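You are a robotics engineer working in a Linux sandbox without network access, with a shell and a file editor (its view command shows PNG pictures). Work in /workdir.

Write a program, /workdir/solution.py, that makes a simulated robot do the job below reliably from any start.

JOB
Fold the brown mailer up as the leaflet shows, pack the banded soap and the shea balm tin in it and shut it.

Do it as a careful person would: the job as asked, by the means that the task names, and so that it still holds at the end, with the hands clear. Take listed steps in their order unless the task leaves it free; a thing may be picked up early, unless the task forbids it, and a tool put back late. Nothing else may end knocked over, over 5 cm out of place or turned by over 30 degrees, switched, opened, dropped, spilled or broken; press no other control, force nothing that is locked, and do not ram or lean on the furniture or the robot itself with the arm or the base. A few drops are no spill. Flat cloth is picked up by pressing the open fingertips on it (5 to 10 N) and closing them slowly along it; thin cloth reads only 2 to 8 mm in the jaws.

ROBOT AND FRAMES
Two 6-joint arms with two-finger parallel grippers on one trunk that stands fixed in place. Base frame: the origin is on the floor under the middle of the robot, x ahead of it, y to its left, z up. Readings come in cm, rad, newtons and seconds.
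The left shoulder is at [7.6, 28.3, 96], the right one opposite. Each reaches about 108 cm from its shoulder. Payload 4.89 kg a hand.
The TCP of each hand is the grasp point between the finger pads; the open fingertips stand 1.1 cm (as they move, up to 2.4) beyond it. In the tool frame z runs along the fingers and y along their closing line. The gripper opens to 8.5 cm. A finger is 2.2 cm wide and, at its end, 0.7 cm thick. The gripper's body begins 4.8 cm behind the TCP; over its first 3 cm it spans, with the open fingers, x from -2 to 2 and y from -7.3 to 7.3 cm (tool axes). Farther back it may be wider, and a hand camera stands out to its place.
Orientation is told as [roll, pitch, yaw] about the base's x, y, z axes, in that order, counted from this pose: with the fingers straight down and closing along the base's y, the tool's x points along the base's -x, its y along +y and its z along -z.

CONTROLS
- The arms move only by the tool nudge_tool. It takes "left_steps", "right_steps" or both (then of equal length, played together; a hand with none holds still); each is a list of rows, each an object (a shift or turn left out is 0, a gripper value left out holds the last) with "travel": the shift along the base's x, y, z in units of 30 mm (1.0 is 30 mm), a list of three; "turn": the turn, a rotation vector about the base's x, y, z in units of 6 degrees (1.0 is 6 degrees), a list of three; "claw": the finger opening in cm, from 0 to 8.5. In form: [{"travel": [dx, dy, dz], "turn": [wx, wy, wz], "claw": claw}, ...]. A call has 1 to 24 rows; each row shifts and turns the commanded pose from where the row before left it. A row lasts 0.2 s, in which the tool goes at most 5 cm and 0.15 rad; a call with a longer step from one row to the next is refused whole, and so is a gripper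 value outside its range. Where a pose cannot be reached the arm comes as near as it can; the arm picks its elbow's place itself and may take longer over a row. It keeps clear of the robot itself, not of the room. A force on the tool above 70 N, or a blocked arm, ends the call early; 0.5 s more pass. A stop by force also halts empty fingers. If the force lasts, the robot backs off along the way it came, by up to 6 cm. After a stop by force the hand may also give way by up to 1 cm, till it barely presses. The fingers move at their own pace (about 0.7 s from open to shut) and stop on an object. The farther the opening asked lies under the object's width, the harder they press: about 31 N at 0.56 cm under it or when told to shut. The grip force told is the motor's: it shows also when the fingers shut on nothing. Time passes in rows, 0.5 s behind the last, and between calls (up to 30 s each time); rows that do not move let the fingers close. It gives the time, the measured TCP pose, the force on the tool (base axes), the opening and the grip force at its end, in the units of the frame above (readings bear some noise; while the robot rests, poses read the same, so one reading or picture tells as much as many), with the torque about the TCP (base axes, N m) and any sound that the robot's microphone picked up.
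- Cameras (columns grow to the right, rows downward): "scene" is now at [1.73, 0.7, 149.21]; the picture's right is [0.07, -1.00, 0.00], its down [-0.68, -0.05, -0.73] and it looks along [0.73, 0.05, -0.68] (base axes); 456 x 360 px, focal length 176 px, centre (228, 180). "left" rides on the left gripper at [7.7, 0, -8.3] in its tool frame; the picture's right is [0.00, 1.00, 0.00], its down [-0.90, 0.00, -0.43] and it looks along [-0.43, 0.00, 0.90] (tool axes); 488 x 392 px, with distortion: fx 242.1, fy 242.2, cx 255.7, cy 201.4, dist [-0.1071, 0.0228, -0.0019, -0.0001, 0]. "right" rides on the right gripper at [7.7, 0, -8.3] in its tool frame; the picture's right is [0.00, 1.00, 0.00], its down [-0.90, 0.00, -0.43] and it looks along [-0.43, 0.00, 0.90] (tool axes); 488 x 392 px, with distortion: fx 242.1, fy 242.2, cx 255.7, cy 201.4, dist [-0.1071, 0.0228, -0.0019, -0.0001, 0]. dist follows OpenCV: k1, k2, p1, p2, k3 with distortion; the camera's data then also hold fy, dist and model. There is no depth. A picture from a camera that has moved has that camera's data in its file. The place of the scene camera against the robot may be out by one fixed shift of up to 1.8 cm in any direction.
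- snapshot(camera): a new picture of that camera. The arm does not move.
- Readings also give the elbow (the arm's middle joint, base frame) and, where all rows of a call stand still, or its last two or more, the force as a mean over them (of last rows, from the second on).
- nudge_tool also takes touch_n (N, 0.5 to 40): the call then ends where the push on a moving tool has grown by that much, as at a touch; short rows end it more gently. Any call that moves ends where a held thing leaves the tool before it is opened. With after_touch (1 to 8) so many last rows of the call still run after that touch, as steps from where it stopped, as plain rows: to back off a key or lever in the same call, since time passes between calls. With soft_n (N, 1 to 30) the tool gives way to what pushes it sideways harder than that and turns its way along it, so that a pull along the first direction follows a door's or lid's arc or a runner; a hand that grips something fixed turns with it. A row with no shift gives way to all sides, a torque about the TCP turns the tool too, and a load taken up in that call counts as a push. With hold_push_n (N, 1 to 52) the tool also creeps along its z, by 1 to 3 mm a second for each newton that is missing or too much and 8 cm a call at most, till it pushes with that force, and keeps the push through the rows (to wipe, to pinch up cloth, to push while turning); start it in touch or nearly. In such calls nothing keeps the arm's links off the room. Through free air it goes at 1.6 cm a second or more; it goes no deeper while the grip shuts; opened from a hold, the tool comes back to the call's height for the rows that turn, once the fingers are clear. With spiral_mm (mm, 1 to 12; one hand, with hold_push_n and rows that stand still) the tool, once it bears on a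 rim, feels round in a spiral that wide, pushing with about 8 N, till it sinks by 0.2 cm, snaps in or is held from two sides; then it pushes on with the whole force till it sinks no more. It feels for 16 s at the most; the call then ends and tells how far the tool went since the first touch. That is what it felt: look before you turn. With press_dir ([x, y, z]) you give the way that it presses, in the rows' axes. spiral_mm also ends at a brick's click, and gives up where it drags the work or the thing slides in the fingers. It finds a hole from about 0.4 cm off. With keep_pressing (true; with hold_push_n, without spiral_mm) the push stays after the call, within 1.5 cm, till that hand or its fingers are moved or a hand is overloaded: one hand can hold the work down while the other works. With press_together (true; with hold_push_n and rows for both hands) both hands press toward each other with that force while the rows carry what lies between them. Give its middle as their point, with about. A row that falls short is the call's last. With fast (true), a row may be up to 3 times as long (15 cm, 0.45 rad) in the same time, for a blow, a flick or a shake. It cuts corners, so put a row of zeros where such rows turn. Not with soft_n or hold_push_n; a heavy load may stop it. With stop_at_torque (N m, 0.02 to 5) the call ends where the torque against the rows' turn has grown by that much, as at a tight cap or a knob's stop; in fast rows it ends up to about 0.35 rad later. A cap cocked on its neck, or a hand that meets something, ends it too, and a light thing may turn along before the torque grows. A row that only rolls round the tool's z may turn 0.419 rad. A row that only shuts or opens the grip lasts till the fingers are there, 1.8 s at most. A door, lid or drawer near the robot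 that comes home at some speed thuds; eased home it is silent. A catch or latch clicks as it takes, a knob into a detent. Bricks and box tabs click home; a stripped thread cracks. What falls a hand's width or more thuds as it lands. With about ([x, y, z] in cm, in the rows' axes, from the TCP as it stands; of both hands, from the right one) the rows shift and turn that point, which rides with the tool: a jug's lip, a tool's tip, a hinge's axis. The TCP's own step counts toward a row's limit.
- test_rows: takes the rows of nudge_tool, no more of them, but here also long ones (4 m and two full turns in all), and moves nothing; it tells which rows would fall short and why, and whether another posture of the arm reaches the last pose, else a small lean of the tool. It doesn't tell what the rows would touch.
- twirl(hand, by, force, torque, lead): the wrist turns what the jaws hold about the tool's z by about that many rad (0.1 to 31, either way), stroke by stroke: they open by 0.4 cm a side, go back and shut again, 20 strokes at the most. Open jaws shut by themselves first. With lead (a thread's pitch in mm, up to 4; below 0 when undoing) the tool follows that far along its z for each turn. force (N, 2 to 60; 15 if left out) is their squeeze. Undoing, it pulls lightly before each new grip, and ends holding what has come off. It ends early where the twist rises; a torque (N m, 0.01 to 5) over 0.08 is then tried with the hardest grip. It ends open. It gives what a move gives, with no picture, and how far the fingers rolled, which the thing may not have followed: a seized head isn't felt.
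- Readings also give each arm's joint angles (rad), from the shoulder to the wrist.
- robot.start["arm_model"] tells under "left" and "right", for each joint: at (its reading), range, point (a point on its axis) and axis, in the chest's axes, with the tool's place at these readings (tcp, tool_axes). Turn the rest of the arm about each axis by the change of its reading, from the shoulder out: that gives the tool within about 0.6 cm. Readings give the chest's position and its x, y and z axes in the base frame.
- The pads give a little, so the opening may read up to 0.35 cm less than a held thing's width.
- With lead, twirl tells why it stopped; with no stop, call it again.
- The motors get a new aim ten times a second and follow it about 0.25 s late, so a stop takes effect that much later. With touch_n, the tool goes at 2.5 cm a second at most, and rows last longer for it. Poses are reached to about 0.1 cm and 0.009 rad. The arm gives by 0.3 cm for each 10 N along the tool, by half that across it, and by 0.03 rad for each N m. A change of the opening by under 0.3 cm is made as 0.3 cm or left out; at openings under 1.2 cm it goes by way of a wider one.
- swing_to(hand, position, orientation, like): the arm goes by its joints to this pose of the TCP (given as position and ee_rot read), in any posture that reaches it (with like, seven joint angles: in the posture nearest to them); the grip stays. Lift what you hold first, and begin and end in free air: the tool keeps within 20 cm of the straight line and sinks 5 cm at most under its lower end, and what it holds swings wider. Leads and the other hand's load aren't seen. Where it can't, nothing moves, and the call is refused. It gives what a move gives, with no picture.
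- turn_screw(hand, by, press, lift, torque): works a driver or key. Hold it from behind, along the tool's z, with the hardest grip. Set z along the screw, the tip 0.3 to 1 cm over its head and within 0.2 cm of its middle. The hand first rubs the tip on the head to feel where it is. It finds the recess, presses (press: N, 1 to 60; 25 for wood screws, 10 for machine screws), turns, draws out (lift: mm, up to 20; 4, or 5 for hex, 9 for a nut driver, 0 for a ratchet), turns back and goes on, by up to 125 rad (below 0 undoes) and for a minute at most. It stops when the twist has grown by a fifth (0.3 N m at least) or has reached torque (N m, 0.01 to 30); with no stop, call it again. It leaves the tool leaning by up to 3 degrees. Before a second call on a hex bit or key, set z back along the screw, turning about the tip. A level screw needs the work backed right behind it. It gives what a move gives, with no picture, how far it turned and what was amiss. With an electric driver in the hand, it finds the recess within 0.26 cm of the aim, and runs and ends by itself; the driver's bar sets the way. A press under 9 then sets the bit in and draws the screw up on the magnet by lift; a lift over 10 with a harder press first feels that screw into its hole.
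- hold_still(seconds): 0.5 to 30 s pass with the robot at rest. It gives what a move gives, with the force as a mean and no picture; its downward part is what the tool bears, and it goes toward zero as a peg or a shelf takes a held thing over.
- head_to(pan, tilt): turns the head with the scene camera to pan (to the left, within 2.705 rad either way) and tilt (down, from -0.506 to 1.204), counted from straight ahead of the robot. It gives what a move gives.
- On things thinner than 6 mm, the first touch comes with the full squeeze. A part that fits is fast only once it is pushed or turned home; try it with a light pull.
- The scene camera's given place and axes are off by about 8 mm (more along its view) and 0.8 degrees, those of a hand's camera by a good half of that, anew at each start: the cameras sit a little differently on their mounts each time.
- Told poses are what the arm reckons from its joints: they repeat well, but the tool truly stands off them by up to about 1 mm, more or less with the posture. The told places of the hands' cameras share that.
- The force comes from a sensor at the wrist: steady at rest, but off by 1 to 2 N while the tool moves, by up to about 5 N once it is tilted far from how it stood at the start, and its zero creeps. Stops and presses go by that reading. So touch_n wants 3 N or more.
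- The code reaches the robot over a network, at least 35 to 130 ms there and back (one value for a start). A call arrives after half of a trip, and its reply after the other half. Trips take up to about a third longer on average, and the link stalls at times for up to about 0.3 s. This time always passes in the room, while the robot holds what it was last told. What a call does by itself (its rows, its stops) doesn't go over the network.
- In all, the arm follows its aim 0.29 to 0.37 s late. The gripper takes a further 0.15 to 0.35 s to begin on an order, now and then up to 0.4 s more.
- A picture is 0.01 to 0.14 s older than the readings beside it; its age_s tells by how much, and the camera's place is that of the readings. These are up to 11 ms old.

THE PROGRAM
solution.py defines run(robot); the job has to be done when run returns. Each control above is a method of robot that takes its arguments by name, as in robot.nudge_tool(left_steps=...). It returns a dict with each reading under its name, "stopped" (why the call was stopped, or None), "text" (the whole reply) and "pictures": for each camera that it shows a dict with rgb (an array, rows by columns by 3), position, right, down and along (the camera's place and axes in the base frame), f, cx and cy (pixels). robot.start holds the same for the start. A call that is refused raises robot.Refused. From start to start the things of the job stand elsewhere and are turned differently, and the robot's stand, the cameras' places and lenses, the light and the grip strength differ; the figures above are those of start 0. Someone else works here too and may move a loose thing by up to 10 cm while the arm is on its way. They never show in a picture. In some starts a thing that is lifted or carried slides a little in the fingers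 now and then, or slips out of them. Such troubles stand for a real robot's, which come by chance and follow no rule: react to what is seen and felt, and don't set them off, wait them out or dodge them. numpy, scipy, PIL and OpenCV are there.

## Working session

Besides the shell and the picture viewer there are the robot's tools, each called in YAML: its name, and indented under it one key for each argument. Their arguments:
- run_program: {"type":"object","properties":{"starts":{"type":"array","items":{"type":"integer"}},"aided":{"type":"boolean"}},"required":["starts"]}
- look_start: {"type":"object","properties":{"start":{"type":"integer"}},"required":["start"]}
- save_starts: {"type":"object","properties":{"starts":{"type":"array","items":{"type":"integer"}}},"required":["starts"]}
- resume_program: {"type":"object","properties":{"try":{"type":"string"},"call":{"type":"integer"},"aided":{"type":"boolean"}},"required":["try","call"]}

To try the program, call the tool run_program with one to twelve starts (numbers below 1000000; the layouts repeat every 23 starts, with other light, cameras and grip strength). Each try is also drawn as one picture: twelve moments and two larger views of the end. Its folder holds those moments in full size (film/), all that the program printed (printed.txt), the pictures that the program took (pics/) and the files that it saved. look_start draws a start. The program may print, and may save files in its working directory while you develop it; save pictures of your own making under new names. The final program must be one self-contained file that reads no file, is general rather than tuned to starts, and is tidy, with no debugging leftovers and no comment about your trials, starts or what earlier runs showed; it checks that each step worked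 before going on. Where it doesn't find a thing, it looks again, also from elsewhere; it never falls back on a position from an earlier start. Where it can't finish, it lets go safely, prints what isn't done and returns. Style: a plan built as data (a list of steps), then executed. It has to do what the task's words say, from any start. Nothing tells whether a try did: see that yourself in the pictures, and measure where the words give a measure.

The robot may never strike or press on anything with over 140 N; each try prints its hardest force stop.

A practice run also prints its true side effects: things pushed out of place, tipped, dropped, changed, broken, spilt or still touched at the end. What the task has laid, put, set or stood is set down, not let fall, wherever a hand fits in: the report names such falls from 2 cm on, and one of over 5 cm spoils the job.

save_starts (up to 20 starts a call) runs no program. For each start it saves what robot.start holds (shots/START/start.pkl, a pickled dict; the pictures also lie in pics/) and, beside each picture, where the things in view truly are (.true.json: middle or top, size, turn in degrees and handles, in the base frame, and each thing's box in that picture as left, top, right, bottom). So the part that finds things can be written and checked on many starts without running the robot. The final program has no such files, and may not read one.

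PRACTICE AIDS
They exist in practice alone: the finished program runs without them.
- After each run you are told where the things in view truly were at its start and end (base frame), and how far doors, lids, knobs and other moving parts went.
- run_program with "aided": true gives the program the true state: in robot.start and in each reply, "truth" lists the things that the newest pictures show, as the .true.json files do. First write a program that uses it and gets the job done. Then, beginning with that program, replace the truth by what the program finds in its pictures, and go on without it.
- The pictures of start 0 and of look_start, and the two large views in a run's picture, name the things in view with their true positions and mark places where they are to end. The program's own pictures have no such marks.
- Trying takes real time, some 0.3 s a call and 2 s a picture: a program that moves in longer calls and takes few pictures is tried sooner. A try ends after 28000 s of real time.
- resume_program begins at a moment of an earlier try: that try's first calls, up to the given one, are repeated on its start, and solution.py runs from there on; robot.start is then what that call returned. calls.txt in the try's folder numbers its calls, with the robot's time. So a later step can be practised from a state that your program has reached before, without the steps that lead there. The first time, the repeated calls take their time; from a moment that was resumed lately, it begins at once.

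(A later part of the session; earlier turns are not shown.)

```bash
cd /workdir && cat src/c_arms.py; sed -n 1,300p src/d_job.py
```

```text
# ---------------------------------------------------------------- moving

HANDS = ("left", "right")
HAND_DOWN = np.diag([-1.0, 1.0, -1.0])
HAND_CAMERA = vec(7.7, 0, -8.3)
CLEAR_SIGHT = vec(-sin(11), 0, cos(11))
ARM_LENGTH, ARM_OFFSET, WRIST_LINK, TOOL_LENGTH = 81.7, 13.4, 10.0, 24.2
ROLL_LIMIT, MOST_SLACK = 170, 63
ROWS_PER_CALL, ROW_TURN = 24, 8.0


class Posture(NamedTuple):
    """An arm at a pose: the reach it has left, its last joint's angle, and where its wrist is."""
    slack: float
    roll: float
    wrist: np.ndarray


def turn_vector(start, end):
    return Rotation.from_matrix(end @ start.T).as_rotvec(degrees=True)


class Arms:
    """Moves the hands through poses that are given in the robot's frame."""

    def __init__(self, robot):
        self.robot, self.reply = robot, robot.start
        self.shoulders = {
            hand: np.add(self.reply["chest position"], self.reply["arm_model"][hand]["point"][0])
            for hand in HANDS}
        self.aim = {hand: self.measured(hand, min(self.width(hand), 8.5)) for hand in HANDS}
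        self.casts = {}
        self.clicks = 0

    def width(self, hand):
        return self.reply[hand + "_gripper_width"]

    def force(self, hand):
        return vec(*self.reply[hand + "_force"])

    def measured(self, hand, claw):
        axes = Rotation.from_euler("xyz", self.reply[hand + "_ee_rot"]).as_matrix() @ HAND_DOWN
        return Pose(vec(*self.reply[hand + "_position"]), axes, claw).backed(-finger_overhang(claw))

    def posture(self, hand, pose):
        along, inward = pose.axes[:, 2], -1 if hand == "left" else 1
        centre = pose.tcp - TOOL_LENGTH * along - self.shoulders[hand]
        swing = bearing(centre) - inward * np.degrees(np.arcsin(min(1, ARM_OFFSET / span(centre))))
        link = unit(np.cross(along, heading(swing + 90)))
        knuckle = centre - WRIST_LINK * link
        forearm = knuckle - inward * ARM_OFFSET * heading(swing + 90)
        return Posture(ARM_LENGTH - np.linalg.norm(forearm), -bearing(-link @ pose.axes),
                       self.shoulders[hand] + vec(centre, knuckle, forearm))

    def rolls(self, hand, way):
        """The last joint's angles along a way."""
        return np.unwrap([self.posture(hand, pose).roll for pose in way], period=360)

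    def can_roll(self, hand, way):
        return abs(self.rolls(hand, way)).max() < ROLL_LIMIT

    def within_reach(self, hand, pose):
        """A pose, leaned about its tip if it is a little too far from the shoulder or too near."""
        axis = heading(bearing(self.shoulders[hand] - pose.tip) + 90)
        step = 1 if self.posture(hand, pose).slack < MOST_SLACK else -2
        for count in range(9):
            leaned = pose.via(turn(axis, count * step, pose.tip))
            if 0.5 < self.posture(hand, leaned).slack < MOST_SLACK:
                break
        return leaned

    def blend(self, hand, start, end):
        """The poses from start to end as a function of 0..1, and the angle that they turn by.

        The hand rolls whichever way keeps the last joint within its range."""
        normal = np.cross(start.axes[:, 2], end.axes[:, 2])
        tilt = bearing((start.axes[:, 2] @ end.axes[:, 2], np.linalg.norm(normal)))
        roll = turn_vector(turn(unit(normal), tilt)[:3, :3] @ start.axes, end.axes) @ end.axes[:, 2]

        def at(share):
            rolled = start.axes @ turn(Z, share * roll)[:3, :3]
            axes = turn(unit(normal), share * tilt)[:3, :3] @ rolled
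            tcp = start.tcp + share * (end.tcp - start.tcp)
            return Pose(tcp, axes, end.claw).backed(-finger_overhang(end.claw))

        roll -= 360 * round(self.rolls(hand, map(at, sweep(0, 1, 0.25)))[-1] / 360)
        return at, np.hypot(tilt, roll)

    def tracks(self, ways, stride):
        """One pose for each row and hand. A hand without a way keeps its aim, and so its push."""
        tracks = {hand: [self.aim[hand]] for hand in HANDS}
        for goals in zip(*ways.values()):
            starts = {hand: tracks[hand][-1] for hand in HANDS}
            ends = {**starts, **dict(zip(ways, map(self.within_reach, ways, goals)))}
            blends = {hand: self.blend(hand, starts[hand], ends[hand]) for hand in HANDS}
            length = max(np.linalg.norm(ends[hand].tcp - starts[hand].tcp) for hand in HANDS)
            angle = max(angle for _, angle in blends.values())
            for share in sweep(0, 1, 1 / max(length / stride, angle / ROW_TURN, 1))[1:]:
                for hand, (at, _) in blends.items():
                    tracks[hand].append(at(share))
        return {hand: track[1:] for hand, track in tracks.items()}

    def rows(self, hand, track):
        rows = []
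        for start, end in zip([self.aim[hand], *track], track):
            rows.append({"travel": ((end.tcp - start.tcp) / 3).tolist(),
                         "turn": (turn_vector(start.axes, end.axes) / 6).tolist()})
            if end.claw != start.claw:
                rows[-1]["claw"] = float(end.claw)
        return rows

    def move(self, ways, stride=3.5, **options):
        """Take each hand through its list of poses; tell whether a touch ended that early."""
        tracks, done = self.tracks(ways, stride), 0
        while done < len(tracks["left"]):
            part = {hand: track[done:done + ROWS_PER_CALL] for hand, track in tracks.items()}
            rows = {hand + "_steps": self.rows(hand, part[hand]) for hand in HANDS}
            self.take(self.robot.nudge_tool(**rows, **options))
            stopped, text = self.reply["stopped"], self.reply["text"]
            if not stopped and "reach" not in text:
                self.aim = {hand: part[hand][-1] for hand in HANDS}
                done += ROWS_PER_CALL
                continue
            named_row = re.search(r"row (\d+)", text)
            row = int(named_row.group(1)) - 1 if named_row else len(part["left"]) - 1
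            self.aim = {hand: self.measured(hand, part[hand][row].claw) for hand in HANDS}
            require(stopped, "a pose is out of reach")
            if "as much as was" in stopped:
                return True
            require("left the tool" in stopped, stopped)
            done += row
        return False

    def wait(self, seconds):
        self.take(self.robot.hold_still(seconds=seconds))

    def take(self, reply):
        self.reply = reply
        self.clicks += "click" in reply["text"]

    def renew_aim(self, hand):
        """Take the reading of a hand that hangs free for its aim, so that no errors add up."""
        self.aim[hand] = self.measured(hand, self.aim[hand].claw)

    def snap(self, camera):
        shot = self.robot.snapshot(camera=camera)["pictures"][camera]
        picture = Picture(shot, self.casts.get(camera))
        self.casts[camera] = picture.cast
        return picture

    def viewpoint(self, hand, target, distance, camera_side, least_tilt=0):
        """The steepest pose within reach from which the hand's camera sees a target well."""
        toward = bearing(self.shoulders[hand] - target)
        for tilt, aside in product(range(least_tilt, 65, 5), (0, 30, -30, 60, -60)):
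            axes = leaning(toward + aside, tilt, camera_side)
            pose = Pose(target - axes @ (distance * CLEAR_SIGHT + HAND_CAMERA), axes).backed(-2.4)
            slack, _, wrist = self.posture(hand, pose)
            if 1.5 < slack < MOST_SLACK and span(wrist[0] - self.shoulders[hand]) > 27:
                return pose
        raise Trouble("no view is within reach")


# ---------------------------------------------------------------- what is known as the job goes on

class Item(NamedTuple):
    """A thing to pack. Its grips are (closing direction from its yaw, width)."""
    name: str
    look: Look
    radius: float
    grips: tuple
    side: int


SOAP = Item("the banded soap", BAND, 4.1, ((90, 5.0), (270, 5.0), (0, 6.6), (180, 6.6)), FAR)
TIN = Item("the shea balm tin", LABEL, 2.3, tuple((way, 4.6) for way in range(0, 360, 20)), NEAR)
ITEMS = (TIN, SOAP)
GOOD_MATCH = 0.5


class Job:
    def __init__(self, robot):
        self.robot, self.arms = robot, Arms(robot)
        self.hands = dict(zip(SIDES, HANDS))
        self.state = {}        # the mailer's place and folds, and the near camera's mount
        self.table = None      # the table's frame, with x from NEAR to FAR
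        self.work = None       # where the mailer is to be folded, in the table's frame
        self.station = None    # where it was last put, in the table's frame
        self.top_span = None   # the stretch of the table's x that is known to have a top
        self.free_span = None  # the part of that stretch which other things leave free
        self.items = {}        # where each item was last seen
        self.snags = []        # grasps on the way to which the fingers came down on something
        self.carrying = False  # whether the near hand has an item
        self.holder = None     # the side whose hand has hold of the mailer

    @property
    def frame(self):
        return placing(self.state)

    @property
    def near(self):
        return self.hands[NEAR]

    def here(self, side):
        return self.arms.aim[self.hands[side]].via(np.linalg.inv(self.frame))

    def width(self, side):
        return self.arms.width(self.hands[side])

    def push(self, side):
        """How hard that side's hand presses down."""
        return self.arms.force(self.hands[side])[2]

    def move_both(self, ways, **options):
        return self.arms.move({self.hands[side]: [pose.via(self.frame) for pose in way]
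                               for side, way in ways.items()}, **options)

    def move(self, side, way, **options):
        return self.move_both({side: way}, **options)

    def work_side(self, side, way, **options):
        """Make a move that is written for the FAR side on either side."""
        return self.move(side, [pose.via(mirror(side)) for pose in way], **options)

    def approach(self, side, way):
        """Go along a way that should be clear, and take its last leg gently."""
        self.move(side, way[:-1])
        require(not self.move(side, way[-1:], touch_n=10), "the fingers came down on something")

    def set_claw(self, side, claw):
        self.move(side, [self.here(side).gaping(claw)])

    def look(self, target, distance, camera_side, side=NEAR, least_tilt=0):
        """Rise, go to where a point of the robot's frame is in view, and take a picture."""
        hand = self.hands[side]
        start = self.arms.aim[hand]
        view = self.arms.viewpoint(hand, target, distance, camera_side, least_tilt)
        rise = max(0, 0.6 * (view.tip[2] - start.tip[2]))
        raised = start.moved(0, 0, rise)
        way = [raised, view] if self.arms.posture(hand, raised).slack > 1 else [view]
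        self.arms.move({hand: way + [view]}, stride=4.5)
        self.arms.renew_aim(hand)
        return self.arms.snap(hand)

    def look_at_mailer(self, point, distance, camera_side, **options):
        camera_side = bearing(self.frame[:3, :3] @ heading(camera_side))
        return self.look(apply(self.frame, vec(*point)), distance, camera_side, **options)

    def look_at_table(self, x, y, distance):
        return self.look(apply(self.table, vec(x, y, 0)), distance, bearing(-self.table[:3, 1]))

    def state_for(self, side):
        """The state that goes with that side's camera; only the near one's mount is measured."""
        return {key: value for key, value in self.state.items() if side == NEAR or key not in MOUNT}

    def sees_unmoved(self, side, **folds):
        return not has_moved(self.arms.snap(self.hands[side]), {**self.state_for(side), **folds})

    def at_station(self):
        return self.station is None or apart(self.frame, self.table @ self.station) < 2

    def on_table(self, points):
        return apply(np.linalg.inv(self.table), points)


def rest_hand(job, side):
    """Draw a hand back toward its shoulder, out of the other's way."""
    hand = job.hands[side]
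    shoulder = job.arms.shoulders[hand]
    outward = bearing(job.arms.aim[hand].tip - shoulder)
    pose = Pose(shoulder + 37 * heading(outward) + 6 * Z, leaning(0, 0, outward + 180))
    job.arms.move({hand: [pose]}, stride=4.5)


# ---------------------------------------------------------------- steps: taking stock

def spot_blank(job):
    """Find the flat mailer with the head camera and give the hands their parts."""
    picture = Picture(job.robot.start["pictures"]["scene"])
    for pan in (0, 0.6, -0.6, None):
        finds = [search(picture, BLANK, vec(65, 0, height), 70, {}) for height in range(60, 96, 5)]
        best = max(finds, key=lambda find: find.score)
        if best.score > GOOD_MATCH:
            break
        require(pan is not None, "the mailer is not to be seen")
        for side in SIDES:
            rest_hand(job, side)
        job.robot.head_to(pan=pan, tilt=0.8)
        picture = job.arms.snap("scene")
    hands = sorted(HANDS, key=lambda hand: span(job.arms.shoulders[hand] - best.place))
    job.hands = dict(zip(SIDES, hands))
    handedness = 1 if job.near == "left" else -1
    job.state = dict(zip("xyz", best.place), yaw=best.yaw, handedness=handedness)
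    rest_hand(job, FAR)


def refind_blank(job):
    """Find the flat mailer from above, wherever it has got to."""
    for camera_side in (270, 200, 340):
        picture = job.look_at_mailer((0, 4, 0), 48, camera_side)
        best = search(picture, BLANK, job.frame[:3, 3], 16, job.state)
        if best.score > GOOD_MATCH:
            state = {**job.state, "x": best.place[0], "y": best.place[1], "yaw": best.yaw}
            free = PLACE if MOUNT[0] in state else (*PLACE, "z")
            job.state = fit_finely([picture], fit_roughly(picture, state, free), free)
            return picture
    raise Trouble("the mailer is not to be seen")


def refind_mailer(job, camera_side=215, least_tilt=0):
    """Measure anew where the partly folded mailer stands."""
    for distance in (38, 46):
        picture = job.look_at_mailer((0, 2, 5), distance, camera_side, least_tilt=least_tilt)
        job.state = fit_mailer(picture, job.state, {"lid": 10}, {"lid": 50})
        if Edges(picture, job.state, 3).agreement(job.state) > 0.5:
            return picture
    raise Trouble("the mailer does not look as it should")


def survey(job):
    """Measure the mailer, the camera's mount and the table from three views and one touch."""
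    pictures = [refind_blank(job), job.look_at_mailer((-6, 9, 0), 34, 180),
                job.look_at_mailer((6, -2, 0), 34, 345)]
    job.state = fit_finely(pictures, job.state, (*PLACE, "z", *MOUNT))
    agreements = [Edges(picture, job.state, 3).agreement(job.state) for picture in pictures]
    require(min(agreements) > 0.5, "the views of the mailer disagree")
    job.table = find_table_edge(pictures, job.state, vec(*job.arms.shoulders.values()))
    job.table = job.table @ mirror(job.state["handedness"])
    picture = overview(job)
    choose_work_place(job, picture)
    job.state["z"] = job.table[2, 3] = feel_table(job, parking_spot(job, TIN, picture))
    job.state = fit_finely(pictures, job.state, (*PLACE, *MOUNT))


def feel_table(job, spot):
    pose = Pose(spot, leaning(0, 0, bearing(-job.table[:3, 1])))
    job.arms.move({job.near: [pose.moved(0, 0, 14), pose.moved(0, 0, 5), pose.moved(0, 0, 3)]})
    touched = job.arms.move({job.near: [pose.moved(0, 0, -2)]}, stride=0.22, touch_n=4)
    height = job.arms.aim[job.near].tip[2]
    job.arms.move({job.near: [pose.moved(0, 0, 12)]})
    require(touched and abs(height - spot[2]) < 1.6, "the table is not where it was seen")
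    return height


WORK_YAWS, WORK_DEPTHS = (-30, 25), (8.5, 5.0)
FOR_NEAR_SIDE = (-30, 0), (8.5, 10)
FOR_FAR_SIDE = (-50, -5), (8, 11)
FOR_PACKING = (-30, 0), (10.4, 12)


def choose_work_place(job, picture):
    """A place that suits both arms and lets the front wall jut out over the table's edge."""
    def between(marks):
        return max(marks[marks < -15], default=xs[0]), min(marks[marks > 15], default=xs[-1])

    xs = sweep(-60, 60, 0.5)
    strips = apply(job.table, level_mesh(xs, sweep(3, 35, 0.5)).swapaxes(0, 1))
    brightness = picture.at(strips, job.state)[..., 2]
    left, right = between(xs[((brightness < -0.85) & (brightness > 1.9 * DARK)).mean(axis=1) > 0.5])
    first, last = between(xs[-np.sign(xs) * brightening(picture, strips, job.state) > 0.6])
    job.free_span = max(left, first), min(right, last)
    job.top_span = first if first > left + 4 else left - 7, last if last < right - 4 else right + 7
    shoulders = job.on_table(vec(*[job.arms.shoulders[job.hands[side]] for side in SIDES]))

    def place_at(x):
        ways = shoulders - (x, 7, 0)
        yaw = np.clip(bearing(ways[1]) + 62, *WORK_YAWS)
        elbow_room = min(x - left, right - x) - 34 * cos(min(yaw, 0))
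        cramp = -min(elbow_room, x - first - 22, last - x - 22, 0)
        twist = max(yaw - bearing(ways[0]) - 128, 0)
        cost = span(ways).max() + 0.15 * abs(x) + 5 * cramp + 2 * twist
        return cost, shift(x, np.interp(yaw, WORK_YAWS, WORK_DEPTHS), 0) @ turn(Z, yaw)

    job.work = min(map(place_at, sweep(-26, 26, 1)), key=lambda option: option[0])[1]


def by_yaw(job, *values):
    """A value that depends on how the work place is turned against the table's edge."""
    return np.interp(bearing(job.work[:, 0]), WORK_YAWS, values)


def station(job, yaws, depths):
    """Another place for the mailer, in the table's frame, at the same stretch of the table."""
    return shift(job.work[0, 3], by_yaw(job, *depths), 0) @ turn(Z, by_yaw(job, *yaws))


# ---------------------------------------------------------------- steps: the soap and the tin

OUTLINE = np.vstack([points for points, _ in RIMS.values()])
SIDE_LANE = vec(*product(range(-32, 33), [0], [0]), *product((-18, 18), range(-10, 11), [0]))
WING_LANE = vec(*product(range(-24, 8), (16, 20), [0]))
ITEM_SPACING, CARRY_HEIGHT, PACKING_GRIP = 9.5, 3.6, 5.0


def distance_to(points, others):
    return KDTree(others[:, :2]).query(points[..., :2])[0]


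def hindrance(job, item, places):
    """How much an item at these places is in the way of the mailer or of the hands that fold it."""
    away = np.linalg.inv(job.table @ job.work) @ job.frame
    swept = [apply(job.work @ part_of(away, share), scale * OUTLINE)
             for share, scale in product(sweep(0, 1, 0.25), (1, 0.7, 0.4))]
    lanes = [apply(job.work, WING_LANE), apply(station(job, *FOR_NEAR_SIDE), SIDE_LANE)]
    gaps = [distance_to(job.on_table(places), np.vstack(taken)) for taken in (swept, lanes)]
    return (2, 1) @ np.maximum(item.radius + 2.5 - vec(*gaps), 0)


def handy(job, place):
    """Whether the near hand can get over a place with its fingers straight down."""
    slack = job.arms.posture(job.near, Pose(place + 10 * Z, HAND_DOWN)).slack
    return 3 < slack < 56


def well_parked(job, item):
    find = job.items.get(item.name)
    return find and handy(job, find.place) and hindrance(job, item, find.place) < 1


def parking_spot(job, item, picture):
    """A bare spot that is out of the way, close at hand, and leaves one for the other item."""
    other, = [each for each in ITEMS if each is not item]
    grid = level_grid(vec(0, 25, 0), 50, 0.5)
    room = bare_room(picture, apply(job.table, grid), job.state)[::2, ::2].ravel()
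    spots = grid[::2, ::2].reshape(-1, 3)
    x, depth, _ = spots.T
    gaps = [room - np.interp(depth, (38, 42), (4.5, 7.5)), depth - 7, 50 - depth,
            x - job.top_span[0] - 5.5, job.top_span[1] - x - 5.5]
    if other.name in job.items:
        gaps.append(span(spots - job.on_table(job.items[other.name].place)) - ITEM_SPACING)
    cramp = -np.minimum(gaps, 0).sum(axis=0)
    cost = span(spots - apply(job.work, vec(-30, 10, 0))) - 2 * np.minimum(room, 7) + 40 * cramp
    spots = apply(job.table, spots)
    usable = [index for index in np.flatnonzero(cramp < 1.5) if handy(job, spots[index])]
    require(usable, "there is no free spot on the table")
    spots = spots[usable]
    cost = cost[usable] + 30 * hindrance(job, item, spots)
    if not well_parked(job, other):
        spaced = span(spots[:, None] - spots) > ITEM_SPACING
        cost += 0.5 * np.where(spaced, cost, np.inf).min(axis=1).clip(max=60)
    return spots[cost.argmin()]


def sight_item(job, item, picture, centre, radius):
    find = search(picture, item.look, centre, radius, job.state)
    if find.score > GOOD_MATCH and 0 < job.on_table(find.place)[1] < 56:
        job.items[item.name] = find
        return True
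    return False


def overview(job):
    """A picture of the whole stretch of table, in which the items are sighted."""
    picture = job.look_at_table(0, 16, 58)
    for item in ITEMS:
        sight_item(job, item, picture, apply(job.table, vec(0, 10, 0)), 46)
    return picture


def locate_item(job, item):
    """Look closely where the item was last seen; failing that, look all over the table."""
```

```bash
cd /workdir && sed -n 300,545p src/d_job.py; cat src/f_plan.py
```

```text
    """Look closely where the item was last seen; failing that, look all over the table."""
    for x in (None, 0, 22, -22):
        if x is not None:
            sight_item(job, item, job.look_at_table(x, 20, 52), apply(job.table, vec(x, 20, 0)), 36)
        if item.name in job.items:
            place = job.items[item.name].place
            picture = job.look(place, 28, bearing(job.arms.shoulders[job.near] - place))
            if sight_item(job, item, picture, place, 14):
                return job.items[item.name]
    raise Trouble(item.name + " is not to be seen")


def grasp_at(place, axes, width):
    """The grasp whose pads come down to just above the table, on either side of a place."""
    low_corner = 1.1 * axes[:, 0] * np.clip(-3 * axes[2, 0], -1, 1)
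    return Pose(place + 0.45 * Z - low_corner, axes, width)


def strain(job, pose):
    """How unfit the near arm is for coming to a pose along its fingers; 0 if it does that well."""
    total = 0
    for stage in (pose, pose.backed(9)):
        slack, roll, wrist = job.arms.posture(job.near, stage)
        depth = job.on_table(wrist)[:, 1].max() - max(job.on_table(pose.tip)[1], 34)
        total += (4 * max(0, 1.2 - slack) + max(0, abs(roll) - ROLL_LIMIT) + 0.3 * max(0, depth)
                  + max(0, job.state["z"] + 9 - wrist[:, 2].min()))
    return total


def best_grasp(job, find, grips):
    options = []
    for (way, width), skew, tilt in product(grips, (0, -10, 10), range(-60, 26, 5)):
        camera_side = find.yaw + way + skew + 90
        pose = grasp_at(find.place, leaning(camera_side, tilt, camera_side), width)
        roll = job.arms.posture(job.near, pose).roll
        awkward = abs(roll) / 200 + abs(tilt) / 20 + abs(skew) / 8 + width / 2
        snags = sum(span(snag.tip - pose.tip) < 2 and abs(snag.axes[:, 1] @ pose.axes[:, 1]) > 0.6
                    for snag in job.snags)
        options.append((strain(job, pose) + awkward + 4 * snags, pose))
    return min(options, key=lambda option: option[0])[1]


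def require_held(job, item, grasp):
    job.carrying = job.width(NEAR) > grasp.claw - 0.7
    require(abs(job.width(NEAR) - grasp.claw) < 0.7, item.name + " is not in the fingers")


def pick_up(job, item, grips):
    """Grip an item and see that it sits well in the fingers. Returns the grasp."""
    find = locate_item(job, item)
    grasp = best_grasp(job, find, grips)
    around = grasp.gaping(min(grasp.claw + 2.8, 8.5))
    job.arms.move({job.near: [around.backed(9).moved(0, 0, 3), around.backed(4).moved(0, 0, 1.3)]})
    job.arms.move({job.near: [around]}, stride=0.5, touch_n=8)
    if job.arms.aim[job.near].tip[2] > around.tip[2] + 0.5:
        job.snags.append(grasp)
        raise Trouble("the fingers came down on something")
    job.set_claw(NEAR, grasp.claw - 1.3)
    require_held(job, item, grasp)
    sighted = sight_item(job, item, job.arms.snap(job.near), find.place, 5)
    offset = span(job.items[item.name].place - find.place)
    require(sighted and offset < 0.7, item.name + " is gripped askew")
    return grasp


def carry(job, item, way, all_clear=lambda: True):
    """Carry the held item along a way and set it down at its end, or else back at its start."""
    claw = job.arms.aim[job.near].claw
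    for route in (way, way[::-1]):
        _, *stages, goal = [pose.gaping(claw) for pose in route]
        job.arms.move({job.near: stages}, stride=2.5)
        require_held(job, item, way[0])
        if route is not way or all_clear():
            lowering = {job.near: [goal, goal.moved(0, 0, -0.7)]}
            touched = job.arms.move(lowering, stride=0.45, touch_n=4)
            if touched and job.arms.aim[job.near].tip[2] < goal.tip[2] + 2.4:
                break
    job.set_claw(NEAR, min(way[0].claw + 1.0, 8.5))
    job.carrying = False
    job.arms.move({job.near: [job.arms.aim[job.near].backed(9)]}, stride=2)
    require(route is way, item.name + " found no rest where it was to go")


def park(job, item, spot):
    """Move an item to a spot, turned so that the arm is at ease there."""
    def unease(pose):
        return strain(job, pose) + abs(job.arms.posture(job.near, pose).roll - roll) / 100

    grasp = pick_up(job, item, item.grips)
    find = job.items[item.name]
    roll = np.clip(job.arms.posture(job.near, grasp).roll, -140, 140)
    goal = min((grasp.via(shift(*spot - find.place) @ turn(Z, angle, find.place))
                for angle in range(-120, 121, 10)), key=unease)
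    x, depth, _ = job.on_table(spot)
    gateway = apply(job.table, vec(np.clip(x, *job.free_span + vec(5.5, -5.5)), min(depth, 30), 0))
    over = goal.moved(0, 0, CARRY_HEIGHT)
    raised = grasp.backed(1).moved(0, 0, CARRY_HEIGHT - 1)
    carry(job, item, [grasp, raised, over.moved(*gateway - spot), over, goal])
    job.items[item.name] = find._replace(place=spot)
    sighted = sight_item(job, item, job.arms.snap(job.near), spot, 3)
    require(sighted, item.name + " is not where it was put")


def clear_away(job, far_off=2):
    """Move items to where they hinder less. To lie out of easy reach counts as far_off."""
    for item in ITEMS:
        place = locate_item(job, item).place
        if not well_parked(job, item):
            spot = parking_spot(job, item, overview(job))
            gain = hindrance(job, item, place) - hindrance(job, item, spot)
            if gain + far_off * (not handy(job, place)) > 1:
                park(job, item, spot)


def lay_ready(job):
    clear_away(job, far_off=20)


def lies_inside(job, item):
    """Look into the open mailer for an item."""
    picture = refind_mailer(job, camera_side=270)
    find = search(picture, item.look, apply(job.frame, CARD * Z), 8, job.state)
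    u, v, _ = apply(np.linalg.inv(job.frame), find.place)
    return find.score > 0.3 and abs(u) < 6 and abs(v) < 3.5


def pack(job, item):
    """Set an item down in its half of the mailer. The hand leans to clear the side wall."""
    if lies_inside(job, item):
        return
    find = locate_item(job, item)
    if not handy(job, find.place) or best_grasp(job, find, item.grips).claw > PACKING_GRIP:
        park(job, item, parking_spot(job, item, overview(job)))
    grasp = pick_up(job, item, [grip for grip in item.grips if grip[1] <= PACKING_GRIP])
    u = apply(np.linalg.inv(job.frame), grasp.tip)[0]
    side, raised = np.sign(u), grasp.moved(0, 0, CARRY_HEIGHT)
    aside = raised.moved(*side * max(24 - abs(u), 0) * job.frame[:3, 0])
    upright = Pose(vec(20 * side, 0, 4), leaning(0, 0, 270), grasp.claw)
    goal = Pose(vec(3.3 * item.side, 0.2, 1.2), leaning(0, -12 * item.side, 270), grasp.claw)
    over = goal.backed(7.5)
    way = [upright, upright.moved(-3 * side, -2, 4.5), over.moved(0, -2, 0), over, goal]
    carry(job, item, [grasp, raised, aside] + [pose.via(job.frame) for pose in way],
          all_clear=lambda: job.sees_unmoved(NEAR))
    job.move(NEAR, [job.here(NEAR).moved(0, -3, 3)])
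    require(lies_inside(job, item), item.name + " is not in the mailer")


# ---------------------------------------------------------------- steps: sliding the blank

class Push(NamedTuple):
    """A fingertip in a notch of the blank turns it about a pivot; points are complex numbers."""
    notch: complex
    pivot: complex
    angle: float
    length: float


def possible_pushes():
    centre, gyration = 6.0j, 13.3
    pushes = []
    for u, v, slant, length in product((-1, 1), (-1, 1), (-45, -22, 0, 22, 45),
                                       (0.7, 1.4, 2.2, 3, 4, 5, 6.5, 8, 10, 12, 14)):
        notch = complex(u * EAR_END, v * WALL_HINGE)
        force = -complex(u, v) / np.sqrt(2) * np.exp(1j * np.radians(slant))
        spin = ((notch - centre).conjugate() * force).imag / gyration ** 2
        pivot = centre + 1j * force / spin
        pushes.append(Push(notch, pivot, np.sign(spin) * length / abs(notch - pivot), length))
    return pushes


def next_push(job):
    """The first of the best two pushes toward the work place, or None if the blank is there."""
    def miss(places, facings):
        offset = places - complex(*job.work[:2, 3])
        aside = np.maximum(abs(offset.real) - 1.5, 0)
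        twist = np.angle(facings / complex(*job.work[:2, 0]), deg=True)
        return np.sqrt(aside ** 2 + (offset.imag / 0.6) ** 2 + (twist / 3) ** 2)

    def gap_to(item):
        centre = complex(*job.on_table(job.items[item.name].place)[:2])
        return abs(outlines - centre).min(axis=1) - item.radius - 1

    now = np.linalg.inv(job.table) @ job.frame
    place, facing = complex(*now[:2, 3]), complex(*now[:2, 0])
    if miss(place, facing) < 1:
        return None
    pushes = possible_pushes()
    notches, pivots, angles, lengths = map(np.array, zip(*pushes))
    turns = np.exp(1j * angles)
    shifts = pivots * (1 - turns)
    places, facings = place + shifts * facing, facing * turns
    first = miss(places, facings)
    second = miss(places[:, None] + shifts * facings[:, None], facings[:, None] * turns)
    second[(places[:, None] + facings[:, None] * notches).imag < 2] = np.inf
    cost = np.minimum(first, (second + 0.02 * lengths).min(axis=1) + 0.5) + 0.02 * (lengths + first)
    outlines = places[:, None] + facings[:, None] * (OUTLINE @ (1, 1j, 0))
    gaps = [places.imag - 3.5,
            10 * ((place + facing * notches).imag - 1.3),
            39 - outlines.imag.max(axis=1),
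            outlines.real.min(axis=1) - job.free_span[0] - 1.5,
            job.free_span[1] - 1.5 - outlines.real.max(axis=1)]
    cost -= 10 * np.minimum(gaps, 0).sum(axis=0)
    best = np.argmin(cost - 10 * np.minimum([gap_to(item) for item in ITEMS], 0).sum(axis=0))
    require(best == cost.argmin() or lengths[best] > 1, "the mailer's way is blocked")
    return pushes[best]


def pushing_way(push, lean):
    """The fingers start beside the notch and push with their narrow side."""
    notch, pivot = (vec(point.real, point.imag, 0) for point in push[:2])
    out = np.sign(notch)
    lengthwise = abs(notch - pivot)[0] > abs(notch - pivot)[1]
    half_size, camera_side = ((0.95, 1.1, 0), 270) if lengthwise else ((1.1, 0.95, 0), 180)
    finger = Pose(notch + out * half_size, leaning(0, 0, camera_side))
    heel = finger.tip - out * (0.7 if lengthwise else 1.1)
    finger = finger.via(turn(Y, -lean * out[0], heel))
    angles = np.degrees(push.angle) * sweep(0, 1, 1 / push.length)
    return [finger.moved(*0.6 * out)] + [finger.via(turn(Z, angle, pivot)) for angle in angles]


def slide_blank(job):
    """Slide the blank to the work place with a fingertip, looking again after each push.

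    The fingertip just touches the table, so as not to ride up on the card."""
    def slack(way):
        poses = [pose.via(job.frame) for pose in (way[0].moved(0, 0, 9), *way)]
        return min(1, *[job.arms.posture(job.near, pose).slack for pose in poses])

    for _ in range(12):
        refind_blank(job)
        push = next_push(job)
        if push is None:
            job.station = np.linalg.inv(job.table) @ job.frame
            return
        start, *stroke = max((pushing_way(push, lean) for lean in range(4, 31, 4)), key=slack)
        job.move(NEAR, [start.moved(0, 0, height) for height in (9, 2, 0.9, 0.7)])
        job.move(NEAR, [start.moved(0, 0, -0.4)] * 3, stride=0.2, touch_n=4)
        level = job.here(NEAR).tip[2] - start.tip[2] - 0.08
        job.move(NEAR, [pose.moved(0, 0, level) for pose in stroke], stride=0.4)
        eased = job.here(NEAR).moved(*0.4 * unit(stroke[-2].tip - stroke[-1].tip) + 0.3 * Z)
        job.move(NEAR, [eased, eased.moved(0, 0, 6)])
    raise Trouble("the mailer does not slide into place")


# ---------------------------------------------------------------- the plan

class Step(NamedTuple):
    """Before another try, or if the mailer is off its station, regain sets things to rights."""
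    name: str
    action: Callable
    arguments: tuple = ()
    tries: int = 1
    regain: Callable = None


PLAN = [
    Step("find the mailer", spot_blank),
    Step("measure the mailer and the table", survey, tries=3),
    Step("clear the mailer's way", clear_away, tries=6),
    Step("slide the mailer to the table's edge", slide_blank, tries=4, regain=clear_away),
    Step("lay the soap and the tin ready", lay_ready, tries=6),
    Step("check the mailer's place", slide_blank, tries=2, regain=clear_away),
    Step("raise the back wall", raise_back_wall, tries=3, regain=slide_blank),
    Step("crease the back wall", crease_back_wall, tries=3, regain=bring_back),
    Step("raise the front wall", raise_front_wall, tries=3, regain=bring_back),
    Step("hold the front wall", hold_front_wall, tries=3, regain=bring_back),
    Step("turn the near side to its hand", turn_mailer, FOR_NEAR_SIDE),
    Step("fold the near ears in", fold_ears, (NEAR,), tries=2),
    Step("roll the near side", roll_side, (NEAR,), tries=3),
    Step("lock the near side", lock_side, (NEAR,)),
    Step("let the front wall go", let_go),
    Step("hold the near side", hold_side_wall, (NEAR,), tries=3, regain=bring_back),
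    Step("turn the far side to its hand", turn_mailer, FOR_FAR_SIDE),
    Step("fold the far ears in", fold_ears, (FAR,), tries=2),
    Step("roll the far side", roll_side, (FAR,), tries=3),
    Step("lock the far side", lock_side, (FAR,)),
    Step("fold the far wing", fold_wing, (FAR,), tries=2),
    Step("slide the mailer back onto the table", turn_mailer, FOR_PACKING),
    Step("let the near side go", let_go),
    Step("hold the far side", hold_side_wall, (FAR,), tries=3, regain=bring_back),
    Step("fold the near wing", fold_wing, (NEAR,), tries=2),
    Step("fold the tuck flap", fold_tuck, tries=2, regain=refind_mailer),
    Step("let the far side go", let_go),
    Step("make room for packing", rest_hand, (FAR,)),
    Step("pack the soap", pack, (SOAP,), tries=6, regain=bring_back),
    Step("pack the tin", pack, (TIN,), tries=6, regain=bring_back),
    Step("shut the lid", shut_lid, tries=4, regain=bring_back),
]


def withdraw(job, side):
    """Set down what a hand at the work bears, open it and draw it back along its fingers."""
    if not job.state or job.here(side).tip[2] > 22:
        return
    with suppress(Trouble, job.robot.Refused):
        if side == NEAR and job.carrying:
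            job.carrying = False
            job.move(side, [job.here(side).moved(0, 0, -job.here(side).tip[2])], touch_n=4)
        job.set_claw(side, min(job.width(side) + 2, 8.5))
        pose = job.here(side).backed(6)
        job.move(side, [pose, pose.moved(0, 0, 5)], stride=1.5)


def attempt(job, step):
    for count in range(step.tries):
        try:
            if step.regain and (count or not job.at_station()):
                step.regain(job)
            step.action(job, *step.arguments)
            return True
        except (Trouble, job.robot.Refused) as trouble:
            print(f"{step.name}: {trouble}")
            for side in sorted(SIDES, key=job.push):
                if side != job.holder:
                    withdraw(job, side)
    return False


def run(robot):
    job = Job(robot)
    for index, step in enumerate(PLAN):
        if not attempt(job, step):
            if job.holder:
                withdraw(job, job.holder)
            print("Not done: " + "; ".join(rest.name for rest in PLAN[index:]))
            return
    print("The mailer is folded, packed and shut.")
```

```bash
cd /workdir && cat src/e_folds.py
```

```text
# ---------------------------------------------------------------- steps: holding the mailer

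def require_pinched(job, side, layers):
    error = abs(job.width(side) - layers * CARD)
    require(error < 0.12 + 0.08 * layers, "the fingers missed the card")


def press_on(job, side, point, axes, way_in):
    """Hold the mailer down at a point with the shut fingers."""
    contact = Pose(vec(*point) + (abs(axes[2]) @ (1.1, 0.7, 0)) * Z, axes)
    job.approach(side, [contact.moved(*offset) for offset in (*way_in, 0.5 * Z)])
    job.move(side, [contact.moved(0, 0, -1.3)], stride=0.5)
    require(job.push(side) > 5, "the fingers do not bear on the mailer")


def pinch(job, side, pose, way_in, layers):
    job.approach(side, [pose.opened(4).moved(*offset).via(mirror(side)) for offset in way_in])
    job.work_side(side, [pose] * 7)
    require_pinched(job, side, layers)
    require(job.sees_unmoved(side), "the mailer has been moved")
    job.work_side(side, [pose.moved(0, 0, -0.5)])
    job.holder = side


def hold_tuck(job):
    pose = Pose(vec(4.3, TUCK_HINGE + 2.2, CARD / 2), pointing(heading(225), heading(-45)))
    pose = pose.via(folding("tuck", job.state))
    outward = -6 * pose.axes[:, 2]
    pinch(job, NEAR, pose, [outward + (4, -6, 2), outward, 0 * outward], layers=1)


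def hold_front_wall(job):
    pose = Pose(vec(4, -WALL_HINGE, 3.4), leaning(0, 45, 0))
    pinch(job, FAR, pose, [(0, -2.2, 7), (0, -1.8, 2.2), (0, -0.5, 0)], layers=1)
    job.state["front"] = 90


def hold_side_wall(job, side, height=3.3):
    pose = Pose(vec(8.47, -0.8, height), leaning(270, 22, 270))
    pinch(job, side, pose, [(6, -6, 9), (0, -2.5, 5.5), (0, 0, 0)], layers=3)


def let_go(job):
    side, job.holder = job.holder, None
    job.move(side, [job.here(side).moved(0, 0, 0.4)])
    job.set_claw(side, 4)
    pose = job.here(side).moved(0, 0, 3).backed(3.5)
    job.move(side, [pose, pose.moved(12 * side, -7, 2)])


def draw_to_station(job):
    goal = job.table @ job.station
    change = np.linalg.inv(job.frame) @ goal
    grip, layers = job.here(job.holder), round(job.width(job.holder) / CARD)
    way = [grip.via(part_of(change, share)) for share in sweep(0, 1, 0.17)]
    job.move(job.holder, [pose.moved(0, 0, 0.5) for pose in way] + way[-1:])
    require_pinched(job, job.holder, layers)
    job.state.update(x=goal[0, 3], y=goal[1, 3], yaw=bearing(goal[:, 1]) - 90)


def turn_mailer(job, yaws, depths):
    """Slide the held mailer round to another station."""
    goal = station(job, yaws, depths)
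    if abs(bearing(goal[:, 0]) - bearing(job.station[:, 0])) > 8:
        job.station = goal
        draw_to_station(job)


def bring_back(job):
    """Find the partly folded mailer anew and, if it has been moved, draw it back."""
    for _ in range(3):
        refind_mailer(job)
        if job.at_station():
            return
        if ("inner", NEAR) in job.state:
            hold_side_wall(job, NEAR, height=4.1)
        else:
            hold_tuck(job)
        try:
            draw_to_station(job)
        finally:
            let_go(job)
    raise Trouble("the mailer does not come back to its place")


# ---------------------------------------------------------------- steps: folding

UPRIGHT = {"front": 90, "back": 90}


def confirm(job, side, folds, leeway, round_by=55, least_tilt=20):
    """See that folds stand at these angles. The near camera also measures the mailer's place."""
    picture = job.look_at_mailer((3 * side, 1, 6), 38, 270 + round_by * side,
                                 side=side, least_tilt=least_tilt)
    before = {fold: job.state.get(fold, 0) for fold in folds}
    state = fit_mailer(picture, {**job.state_for(side), **folds}, before)
    agreement = Edges(picture, state, 3).agreement(state)
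    require(agreement > 0.4, "the mailer does not look as it should")
    seen = {fold: seen_angle(picture, {**state, fold: folds[fold]}, fold) for fold in folds}
    right = all(abs(seen[fold] - folds[fold]) <= leeway for fold in folds)
    job.state.update(folds if right else seen, lid=state["lid"])
    if side == NEAR:
        job.state.update({key: state[key] for key in PLACE})
    require(right, "the fold does not stand as it should")


def press_on_base(job, way_in):
    """The far hand lies low, so that the lid can swing over it."""
    homeward = by_yaw(job, -60, -70)
    press_on(job, FAR, (2.5, -4, CARD), leaning(homeward, by_yaw(job, 65, 60), homeward), way_in)


def behind(panel, point, axes, angles, gap=0):
    """Shut fingers that lie against the outer face of a panel, at a point of the flat blank."""
    fold = folding(panel, angles)
    x, y, z = -fold[:3, 2] @ axes
    bulk = max(1.1 * abs(x) + 0.7 * abs(y), 0.8 * abs(x) + 1.3 * abs(y) + 0.6 * z)
    return Pose(apply(fold, vec(*point, -bulk - gap)), axes)


def raise_back_wall(job):
    """Tip the blank over the table's edge, pinch the wing that rises, and swing the wall up by it.

    The wing is lifted a little meanwhile, which keeps the lid from buckling at its hinge."""
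    def fork(angle):
        twist = np.interp(angle, (0, 60), (0, by_yaw(job, 42, 16)))
        axes = pointing(heading(-twist), heading(camera_side - twist))
        wing = np.interp(angle, (50, 150), (40, by_yaw(job, -15, -25)))
        fold = folding(("wing", NEAR), {"back": angle, ("wing", NEAR): wing})
        pose = Pose(on_wing, axes).backed(-1.5).via(fold)
        return pose.moved(0, 0, np.interp(angle, (0, 45, 135), (0, 0.6, 1)))

    on_wing = vec(-11, 16.3, CARD / 2)
    for camera_side in (270, 90):
        if job.arms.can_roll(job.near, [fork(angle).via(job.frame) for angle in sweep(0, 135, 10)]):
            break
    point, axes = vec(by_yaw(job, 7.3, 2.5), -10, CARD), leaning(-60, 50, -60)
    toe = Pose(point - 1.1 * axes[:, 0], axes)
    lever, wing_lever = job.on_table(apply(job.frame, vec(point, on_wing)))[:, 1]
    jaws = fork(0).moved(0, -9 / wing_lever, 3.2).opened(7.5)
    job.move_both({FAR: [toe.moved(3, 0, 9), toe.moved(0, 0, 2), toe.moved(0, 0, 0.6)],
                   NEAR: [jaws.moved(-6, 0, 9), jaws.moved(-6, 0, 2), jaws.moved(-5, 0, 0)]})
    job.move(FAR, [toe.moved(0, 0, 4.5 * lever / wing_lever - 0.3)], stride=0.25)
    job.move(NEAR, [jaws], stride=1.5)
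    job.move(NEAR, [jaws.opened(0)] * 7)
    job.move_both({FAR: [toe.moved(0, 0, 0.2), toe.moved(0, 0, 1.5)], NEAR: [fork(0)] * 2},
                  stride=0.5)
    require_pinched(job, NEAR, layers=1)
    press_on_base(job, [(0, 0, 1.2)])
    require(job.sees_unmoved(NEAR), "the mailer has been moved")
    job.move(NEAR, [fork(angle) for angle in sweep(0, 135, 6.2)])
    job.move(NEAR, [fork(angle) for angle in sweep(135, 75, 6)])
    require_pinched(job, NEAR, layers=1)
    job.set_claw(NEAR, 4)
    job.move(NEAR, [job.here(NEAR).backed(7)])
    job.state.update(back=62, lid=0)


def crease_back_wall(job):
    """Bend the back wall far over and keep it there, so that it springs back to upright."""
    def finger(angle):
        axes = leaning(140, np.interp(angle, (80, 150), (45, 15)), 140)
        return behind("back", (-4, 9.9), axes, {"back": angle})

    if job.push(FAR) < 10:
        press_on_base(job, [(2, -4, 3), (0, 0, 2)])
    job.move(NEAR, [finger(60).moved(*offset) for offset in ((-13, 2, 6), (-11, 4, 1), (0, 3, 0))])
    job.move(NEAR, [finger(angle) for angle in (*sweep(60, 140, 10), *sweep(145, 180, 5))])
    job.arms.wait(12)
    job.move(NEAR, [*map(finger, sweep(177, 80, 12.2)), finger(80).moved(-12, 3, 5)])
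    lifted_off = job.here(FAR).moved(0, 0, 3)
    job.move_both({FAR: [lifted_off, lifted_off.moved(by_yaw(job, 7, 12), by_yaw(job, -8, -3), 3)],
                   NEAR: [Pose(vec(-19, 7, 12), leaning(165, 35, 165)),
                          Pose(vec(-22, -2, 16), leaning(200, 30, 200))]})
    job.state.update({"lid": -8, ("wing", NEAR): 8, **{("back ear", side): -44 for side in SIDES}})
    confirm(job, NEAR, {"back": 96}, leeway=9)


def raise_front_wall(job):
    """Scoop the front wall up from under the table's edge, and bend it well past upright."""
    def finger(angle):
        axes = leaning(homeward, np.interp(angle, (30, 140), (by_yaw(job, 60, 56), 35)), homeward)
        return behind("front", (u, -9.45), axes, {"front": angle})

    u, homeward = by_yaw(job, 5, 2.5), by_yaw(job, -70, -57)
    press_on(job, NEAR, (u - 7, 2.4, CARD), leaning(226, 23, 260), [(-2, -3, 15), (0, -0.5, 8)])
    way_in = (2, -3.6, 4), (2, -3.5, -1.2), (0, 0, -1.2)
    job.move(FAR, [finger(0).moved(*offset) for offset in way_in])
    job.move(FAR, [finger(angle) for angle in (*sweep(0, 150, 10), *[150] * 6)])
    job.move(FAR, [finger(angle) for angle in sweep(145, 55, 15)] + [finger(55).moved(5, -4, 7)])
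    lifted_off = job.here(NEAR).moved(0, -0.5, 9)
    job.move(NEAR, [lifted_off, lifted_off.moved(-2, -3, 7)])
    confirm(job, NEAR, {"front": 72, "back": 93}, leeway=18)


def fold_ears(job, side):
    """Sweep each ear in far past square and keep it there, so that it stays square."""
    for ear, end, lean, start in (("front ear", -1, (-15, 0), -10), ("back ear", 1, (5, -25), -48)):
        def finger(angle, u=12.1, gap=0):
            axes = leaning(np.interp(angle, (0, 90), lean), 45, 270)
            return behind((ear, FAR), (u, 6.6 * end), axes, {**UPRIGHT, (ear, FAR): angle}, gap)

        ready = finger(start, gap=2)
        way_in = [ready.moved(6, -1, 5), ready.moved(4.5, 0.5, 2), ready]
        job.work_side(side, way_in + [finger(angle) for angle in sweep(start, 160, 14)])
        job.arms.wait(5)
        way_out = [finger(140), finger(115, u=11.5), finger(90, u=11.5), finger(60)]
        job.work_side(side, way_out + [finger(60).moved(5, 0, 3)])
    square = {("front ear", side): 90, ("back ear", side): 90, "back": 88}
    confirm(job, side, square, leeway=30, round_by=85)


def roll_side(job, side):
    """Stand the outer wall up and roll the inner wall over the ears.

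    The other hand tips the mailer, so that a finger gets under the flap."""
    def jaws(u, z, tilt, claw=4.6):
        """Open fingers, placed by the tip of the outer one."""
        tip = vec(u, 0, z) + claw / 2 * vec(-cos(tilt), 0, sin(tilt))
        return Pose(tip, leaning(0, tilt, 270), claw)

    def lifting(angle):
        return jaws(SIDE_HINGE + 9 * cos(angle), 9 * sin(angle), 50)

    seated = job.here(-side)
    fulcrum = SIDE_HINGE if ("inner", -side) in job.state else SIDE_END
    tilt = bearing((fulcrum + SIDE_END, 3.1))
    tipped = seated.moved(0, 0, 0.5).via(turn(Y, -tilt * side, vec(-fulcrum * side, 0, 0)))
    way_in = [jaws(24, z, 50).via(mirror(side)) for z in (9, 0.9)]
    job.move_both({side: way_in, -side: [seated, tipped]})
    blocked = job.work_side(side, [jaws(17.8, 0.9, 50)], touch_n=8)
    if blocked:
        job.move(side, way_in[::-1])
    job.move(-side, [seated], stride=0.4)
    require(not blocked, "the fingers did not get under the flap")
    job.work_side(side, [lifting(angle) for angle in sweep(10, 98, 8)])
    job.work_side(side, [*map(lifting, sweep(90, 45, 15)), jaws(21, 9.5, 50), jaws(23, 3, 50)])
    job.work_side(side, [jaws(16, 3, 50), jaws(12, 4.8, 50)], stride=1)
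    job.work_side(side, [jaws(9, 4.8, 50)], stride=0.6)
    job.work_side(side, [jaws(9, 4.8, tilt) for tilt in sweep(43, 0, 7.2)])
    sinking = [jaws(9, z, 0, 3.1) for z in (2.8, 2.2, 1.6, 1.1)]
    job.work_side(side, [jaws(9, 3.8, 0, 3.5)] * 2 + sinking)
    job.work_side(side, [jaws(9, 1.2, 0, 2.4)] * 2)
    job.work_side(side, [jaws(9, 1.3, 0, 1.7)] * 2)
    job.work_side(side, [jaws(8.62, 1.3, 0, 0.3)])
    require_pinched(job, side, layers=3)
    job.set_claw(side, 3)
    job.work_side(side, [jaws(9.9, 7.3, 0, 3)])


def lock_side(job, side):
    """Press on the rolled wall, harder if need be, until its tab clicks into the base."""
    def finger(z):
        return Pose(vec(8.2, 0, z), leaning(0, 0, 270))

    locked = sum(("inner", other) in job.state for other in SIDES)
    job.work_side(side, [finger(7.3)] * 5)
    for depth in (5.4, 5.0, 4.7):
        job.work_side(side, [finger(z) for z in (*sweep(6.6, depth, 0.3), depth, depth, 7.3)])
        if job.arms.clicks > locked:
            break
    job.work_side(side, [finger(9), finger(11).moved(6, -5, 0)])
    require(job.arms.clicks > locked, "the tab did not click home")
    job.state.update({(part, side): 90 for part in ("outer", "top", "inner")}, back=89.5)


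def fold_wing(job, side):
    """Stroke a wing in with one finger, then squeeze it onto the lid between both.

    The finger works low down, where it has little leverage on the lid's own hinge."""
    axes = pointing(heading(220), heading(-50))

    def jaws(out, up, claw=4):
        """Open fingers, placed by where the front one meets the wing, counted from its hinge."""
        tip = vec(WING_HINGE + 0.7 + out, 13.3, CARD / 2 + up - claw / 2)
        return Pose(tip, axes, claw).via(folding("lid", job.state))

    job.work_side(side, [jaws(11, 8), jaws(10, 2), jaws(8, -2.5), jaws(3.5, -2.5)])
    arc = [jaws(3.5 * cos(angle), 3.5 * sin(angle) - 0.7) for angle in sweep(0, 90, 15)]
    job.work_side(side, arc + [jaws(out, 2.8) for out in sweep(-0.7, -2.8, 0.71)])
    job.work_side(side, [jaws(-2.8, claw - CARD / 2, claw) for claw in (3, 2.3, 1.8, 1.3, 1.3)])
    job.arms.wait(4)
    way_out = [jaws(out, 2.8) for out in (-1.5, 0, 3, 6, 9)]
    job.work_side(side, [jaws(-2.8, 2.8)] * 4 + way_out + [jaws(11, 10)])
    confirm(job, side, {("wing", side): 93}, leeway=25, round_by=35)


def fold_tuck(job):
    """Pinch the tuck flap and bend it forward while the lid gives way backward."""
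    def grip(lid, tuck):
        pose = Pose(vec(-4, TUCK_HINGE + 2, CARD / 2), pointing(-Y, -X))
        return pose.via(folding("tuck", {**UPRIGHT, "lid": lid, "tuck": tuck}))

    start, bent, relaxed = (job.state["lid"], job.state.get("tuck", 0)), (-52, 108), (-25, 62)
    jaws = grip(*start).opened(6)
    job.move(NEAR, [jaws.backed(6).moved(-14, -4, 0), jaws.backed(6), jaws])
    job.move(NEAR, [grip(*start)] * 6)
    require_pinched(job, NEAR, layers=1)
    job.move(NEAR, [grip(*angles) for angles in np.linspace(start, bent, 16)])
    job.arms.wait(4)
    job.move(NEAR, [grip(*angles) for angles in np.linspace(bent, relaxed, 6)])
    jaws = grip(*relaxed).opened(4)
    job.move(NEAR, [jaws] * 4 + [jaws.backed(7)])
    confirm(job, NEAR, {"lid": -25, "tuck": 60}, leeway=20)


def shut_lid(job):
    """Push the lid over with one finger, squeeze the tuck flap in with the other, and press."""
    def jaws(lid, claw, tilt):
        """Open fingers, placed by where the rear one bears on the lid."""
        rear = apply(folding("lid", {**UPRIGHT, "lid": lid}), vec(-1, TUCK_HINGE - 3.3, 0))
        return Pose(rear - claw / 2 * vec(0, cos(tilt), sin(tilt)), leaning(270, tilt, 180), claw)

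    def corner(lid, tuck):
        return jaws(lid, 6.6 * cos(tuck / 2) + 0.25, lid + tuck / 2 - 90)

    start = jaws(min(job.state["lid"], 0), 8.5, -15)
    job.move(NEAR, [jaws(-25, 8.5, 0).moved(-3, -2, 12)])
    press_on(job, FAR, (9.15, -1, 5.95), leaning(300, 22, 0), [(10, -8, 9), (3, -2, 5)])
    job.move(NEAR, [start.moved(0, 3, 8), start.moved(0, 2.5, 0)])
    job.move(NEAR, [start] + [jaws(lid, 8.5, -15) for lid in sweep(0, 54, 5)])
    job.move(NEAR, [jaws(54, claw, -15) for claw in np.repeat(sweep(8.1, 5.9, 0.45), 3)])
    require(job.sees_unmoved(NEAR, lid=50), "the mailer has been moved")
    job.move(NEAR, [corner(lid, tuck) for lid, tuck in np.linspace((54, 62), (51, 115), 22)])
    require(job.width(NEAR) < 4.4, "the tuck flap did not bend")
    job.move(NEAR, [corner(lid, 115) for lid in sweep(53, 68, 3)])
    job.move(NEAR, [jaws(*stage) for stage in np.linspace((69, 3.8, 30), (76, 6, 10), 10)])
    job.move(NEAR, [jaws(lid, 6, 10) for lid in sweep(78, 93, 2)])
    job.arms.wait(10)
    way_out = [jaws(lid, 6, 10) for lid in sweep(90, 75, 3)]
    job.move(NEAR, way_out + [way_out[-1].moved(-4, 0, 9)])
    lifted_off = job.here(FAR).moved(0, 0, 5)
    job.move(FAR, [lifted_off, lifted_off.moved(10, -8, 6)])
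    confirm(job, NEAR, {"lid": 90, "tuck": 90}, leeway=4, round_by=75, least_tilt=40)
```

```bash
cd /workdir && cat dev/sh.py | head -40; ls runs | tail -12; ls runs/$(ls runs | tail -1); python3 -m pyflakes solution.py 2>&1 | head
```

```text
import sys, glob, pickle
for f in sorted(glob.glob('/workdir/src/*.py')): exec(open(f).read())
from PIL import Image, ImageDraw
np.set_printoptions(precision=2,suppress=True,linewidth=200)
def shots(run=''):
    return pickle.load(open(sorted(glob.glob(f'/workdir/runs/{run}*'))[-1 if not run or '_' not in run else 0]+'/shots.pkl','rb'))
def overlay(p,state,s=2):
    im=cv2.resize(np.ascontiguousarray(p.shot['rgb']),None,fx=s,fy=s,interpolation=cv2.INTER_CUBIC); e=Edges(p,state,3); q=e.project(e.points,state); ok=e.found&(abs(e.misses(state))<2.5)
    for a,v,f in zip(q,e.visible,ok):
        if v: cv2.circle(im,tuple(int(t) for t in np.round((a+.5)*s-.5)),1,(0,255,0) if f else (255,0,0),-1)
    return im[::-1,::-1]
def sheet(ims,cols=3,scale=1,names=None):
    ims=[Image.fromarray(np.ascontiguousarray(i)).convert('RGB') for i in ims]; w,h=[int(x*scale) for x in ims[0].size]; cols=min(cols,len(ims))
    W=Image.new('RGB',(w*cols,h*((len(ims)+cols-1)//cols)))
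    for j,im in enumerate(ims):
        im=im.resize((w,h),Image.LANCZOS)
        if names: ImageDraw.Draw(im).text((4,h-14),str(names[j]),fill=(255,255,0))
        W.paste(im,(w*(j%cols),h*(j//cols)))
    W.save('/workdir/v/a.png')
054_start21
054_start3
055_start46
055_start47
055_start51
055_start52
055_start56
055_start57
055_start60
055_start63
055_start64
055_start65
calls.txt
film
film.png
log.txt
marks.pkl
pics
printed.txt
shots.pkl
solution.py
python3.13: No module named pyflakes
```

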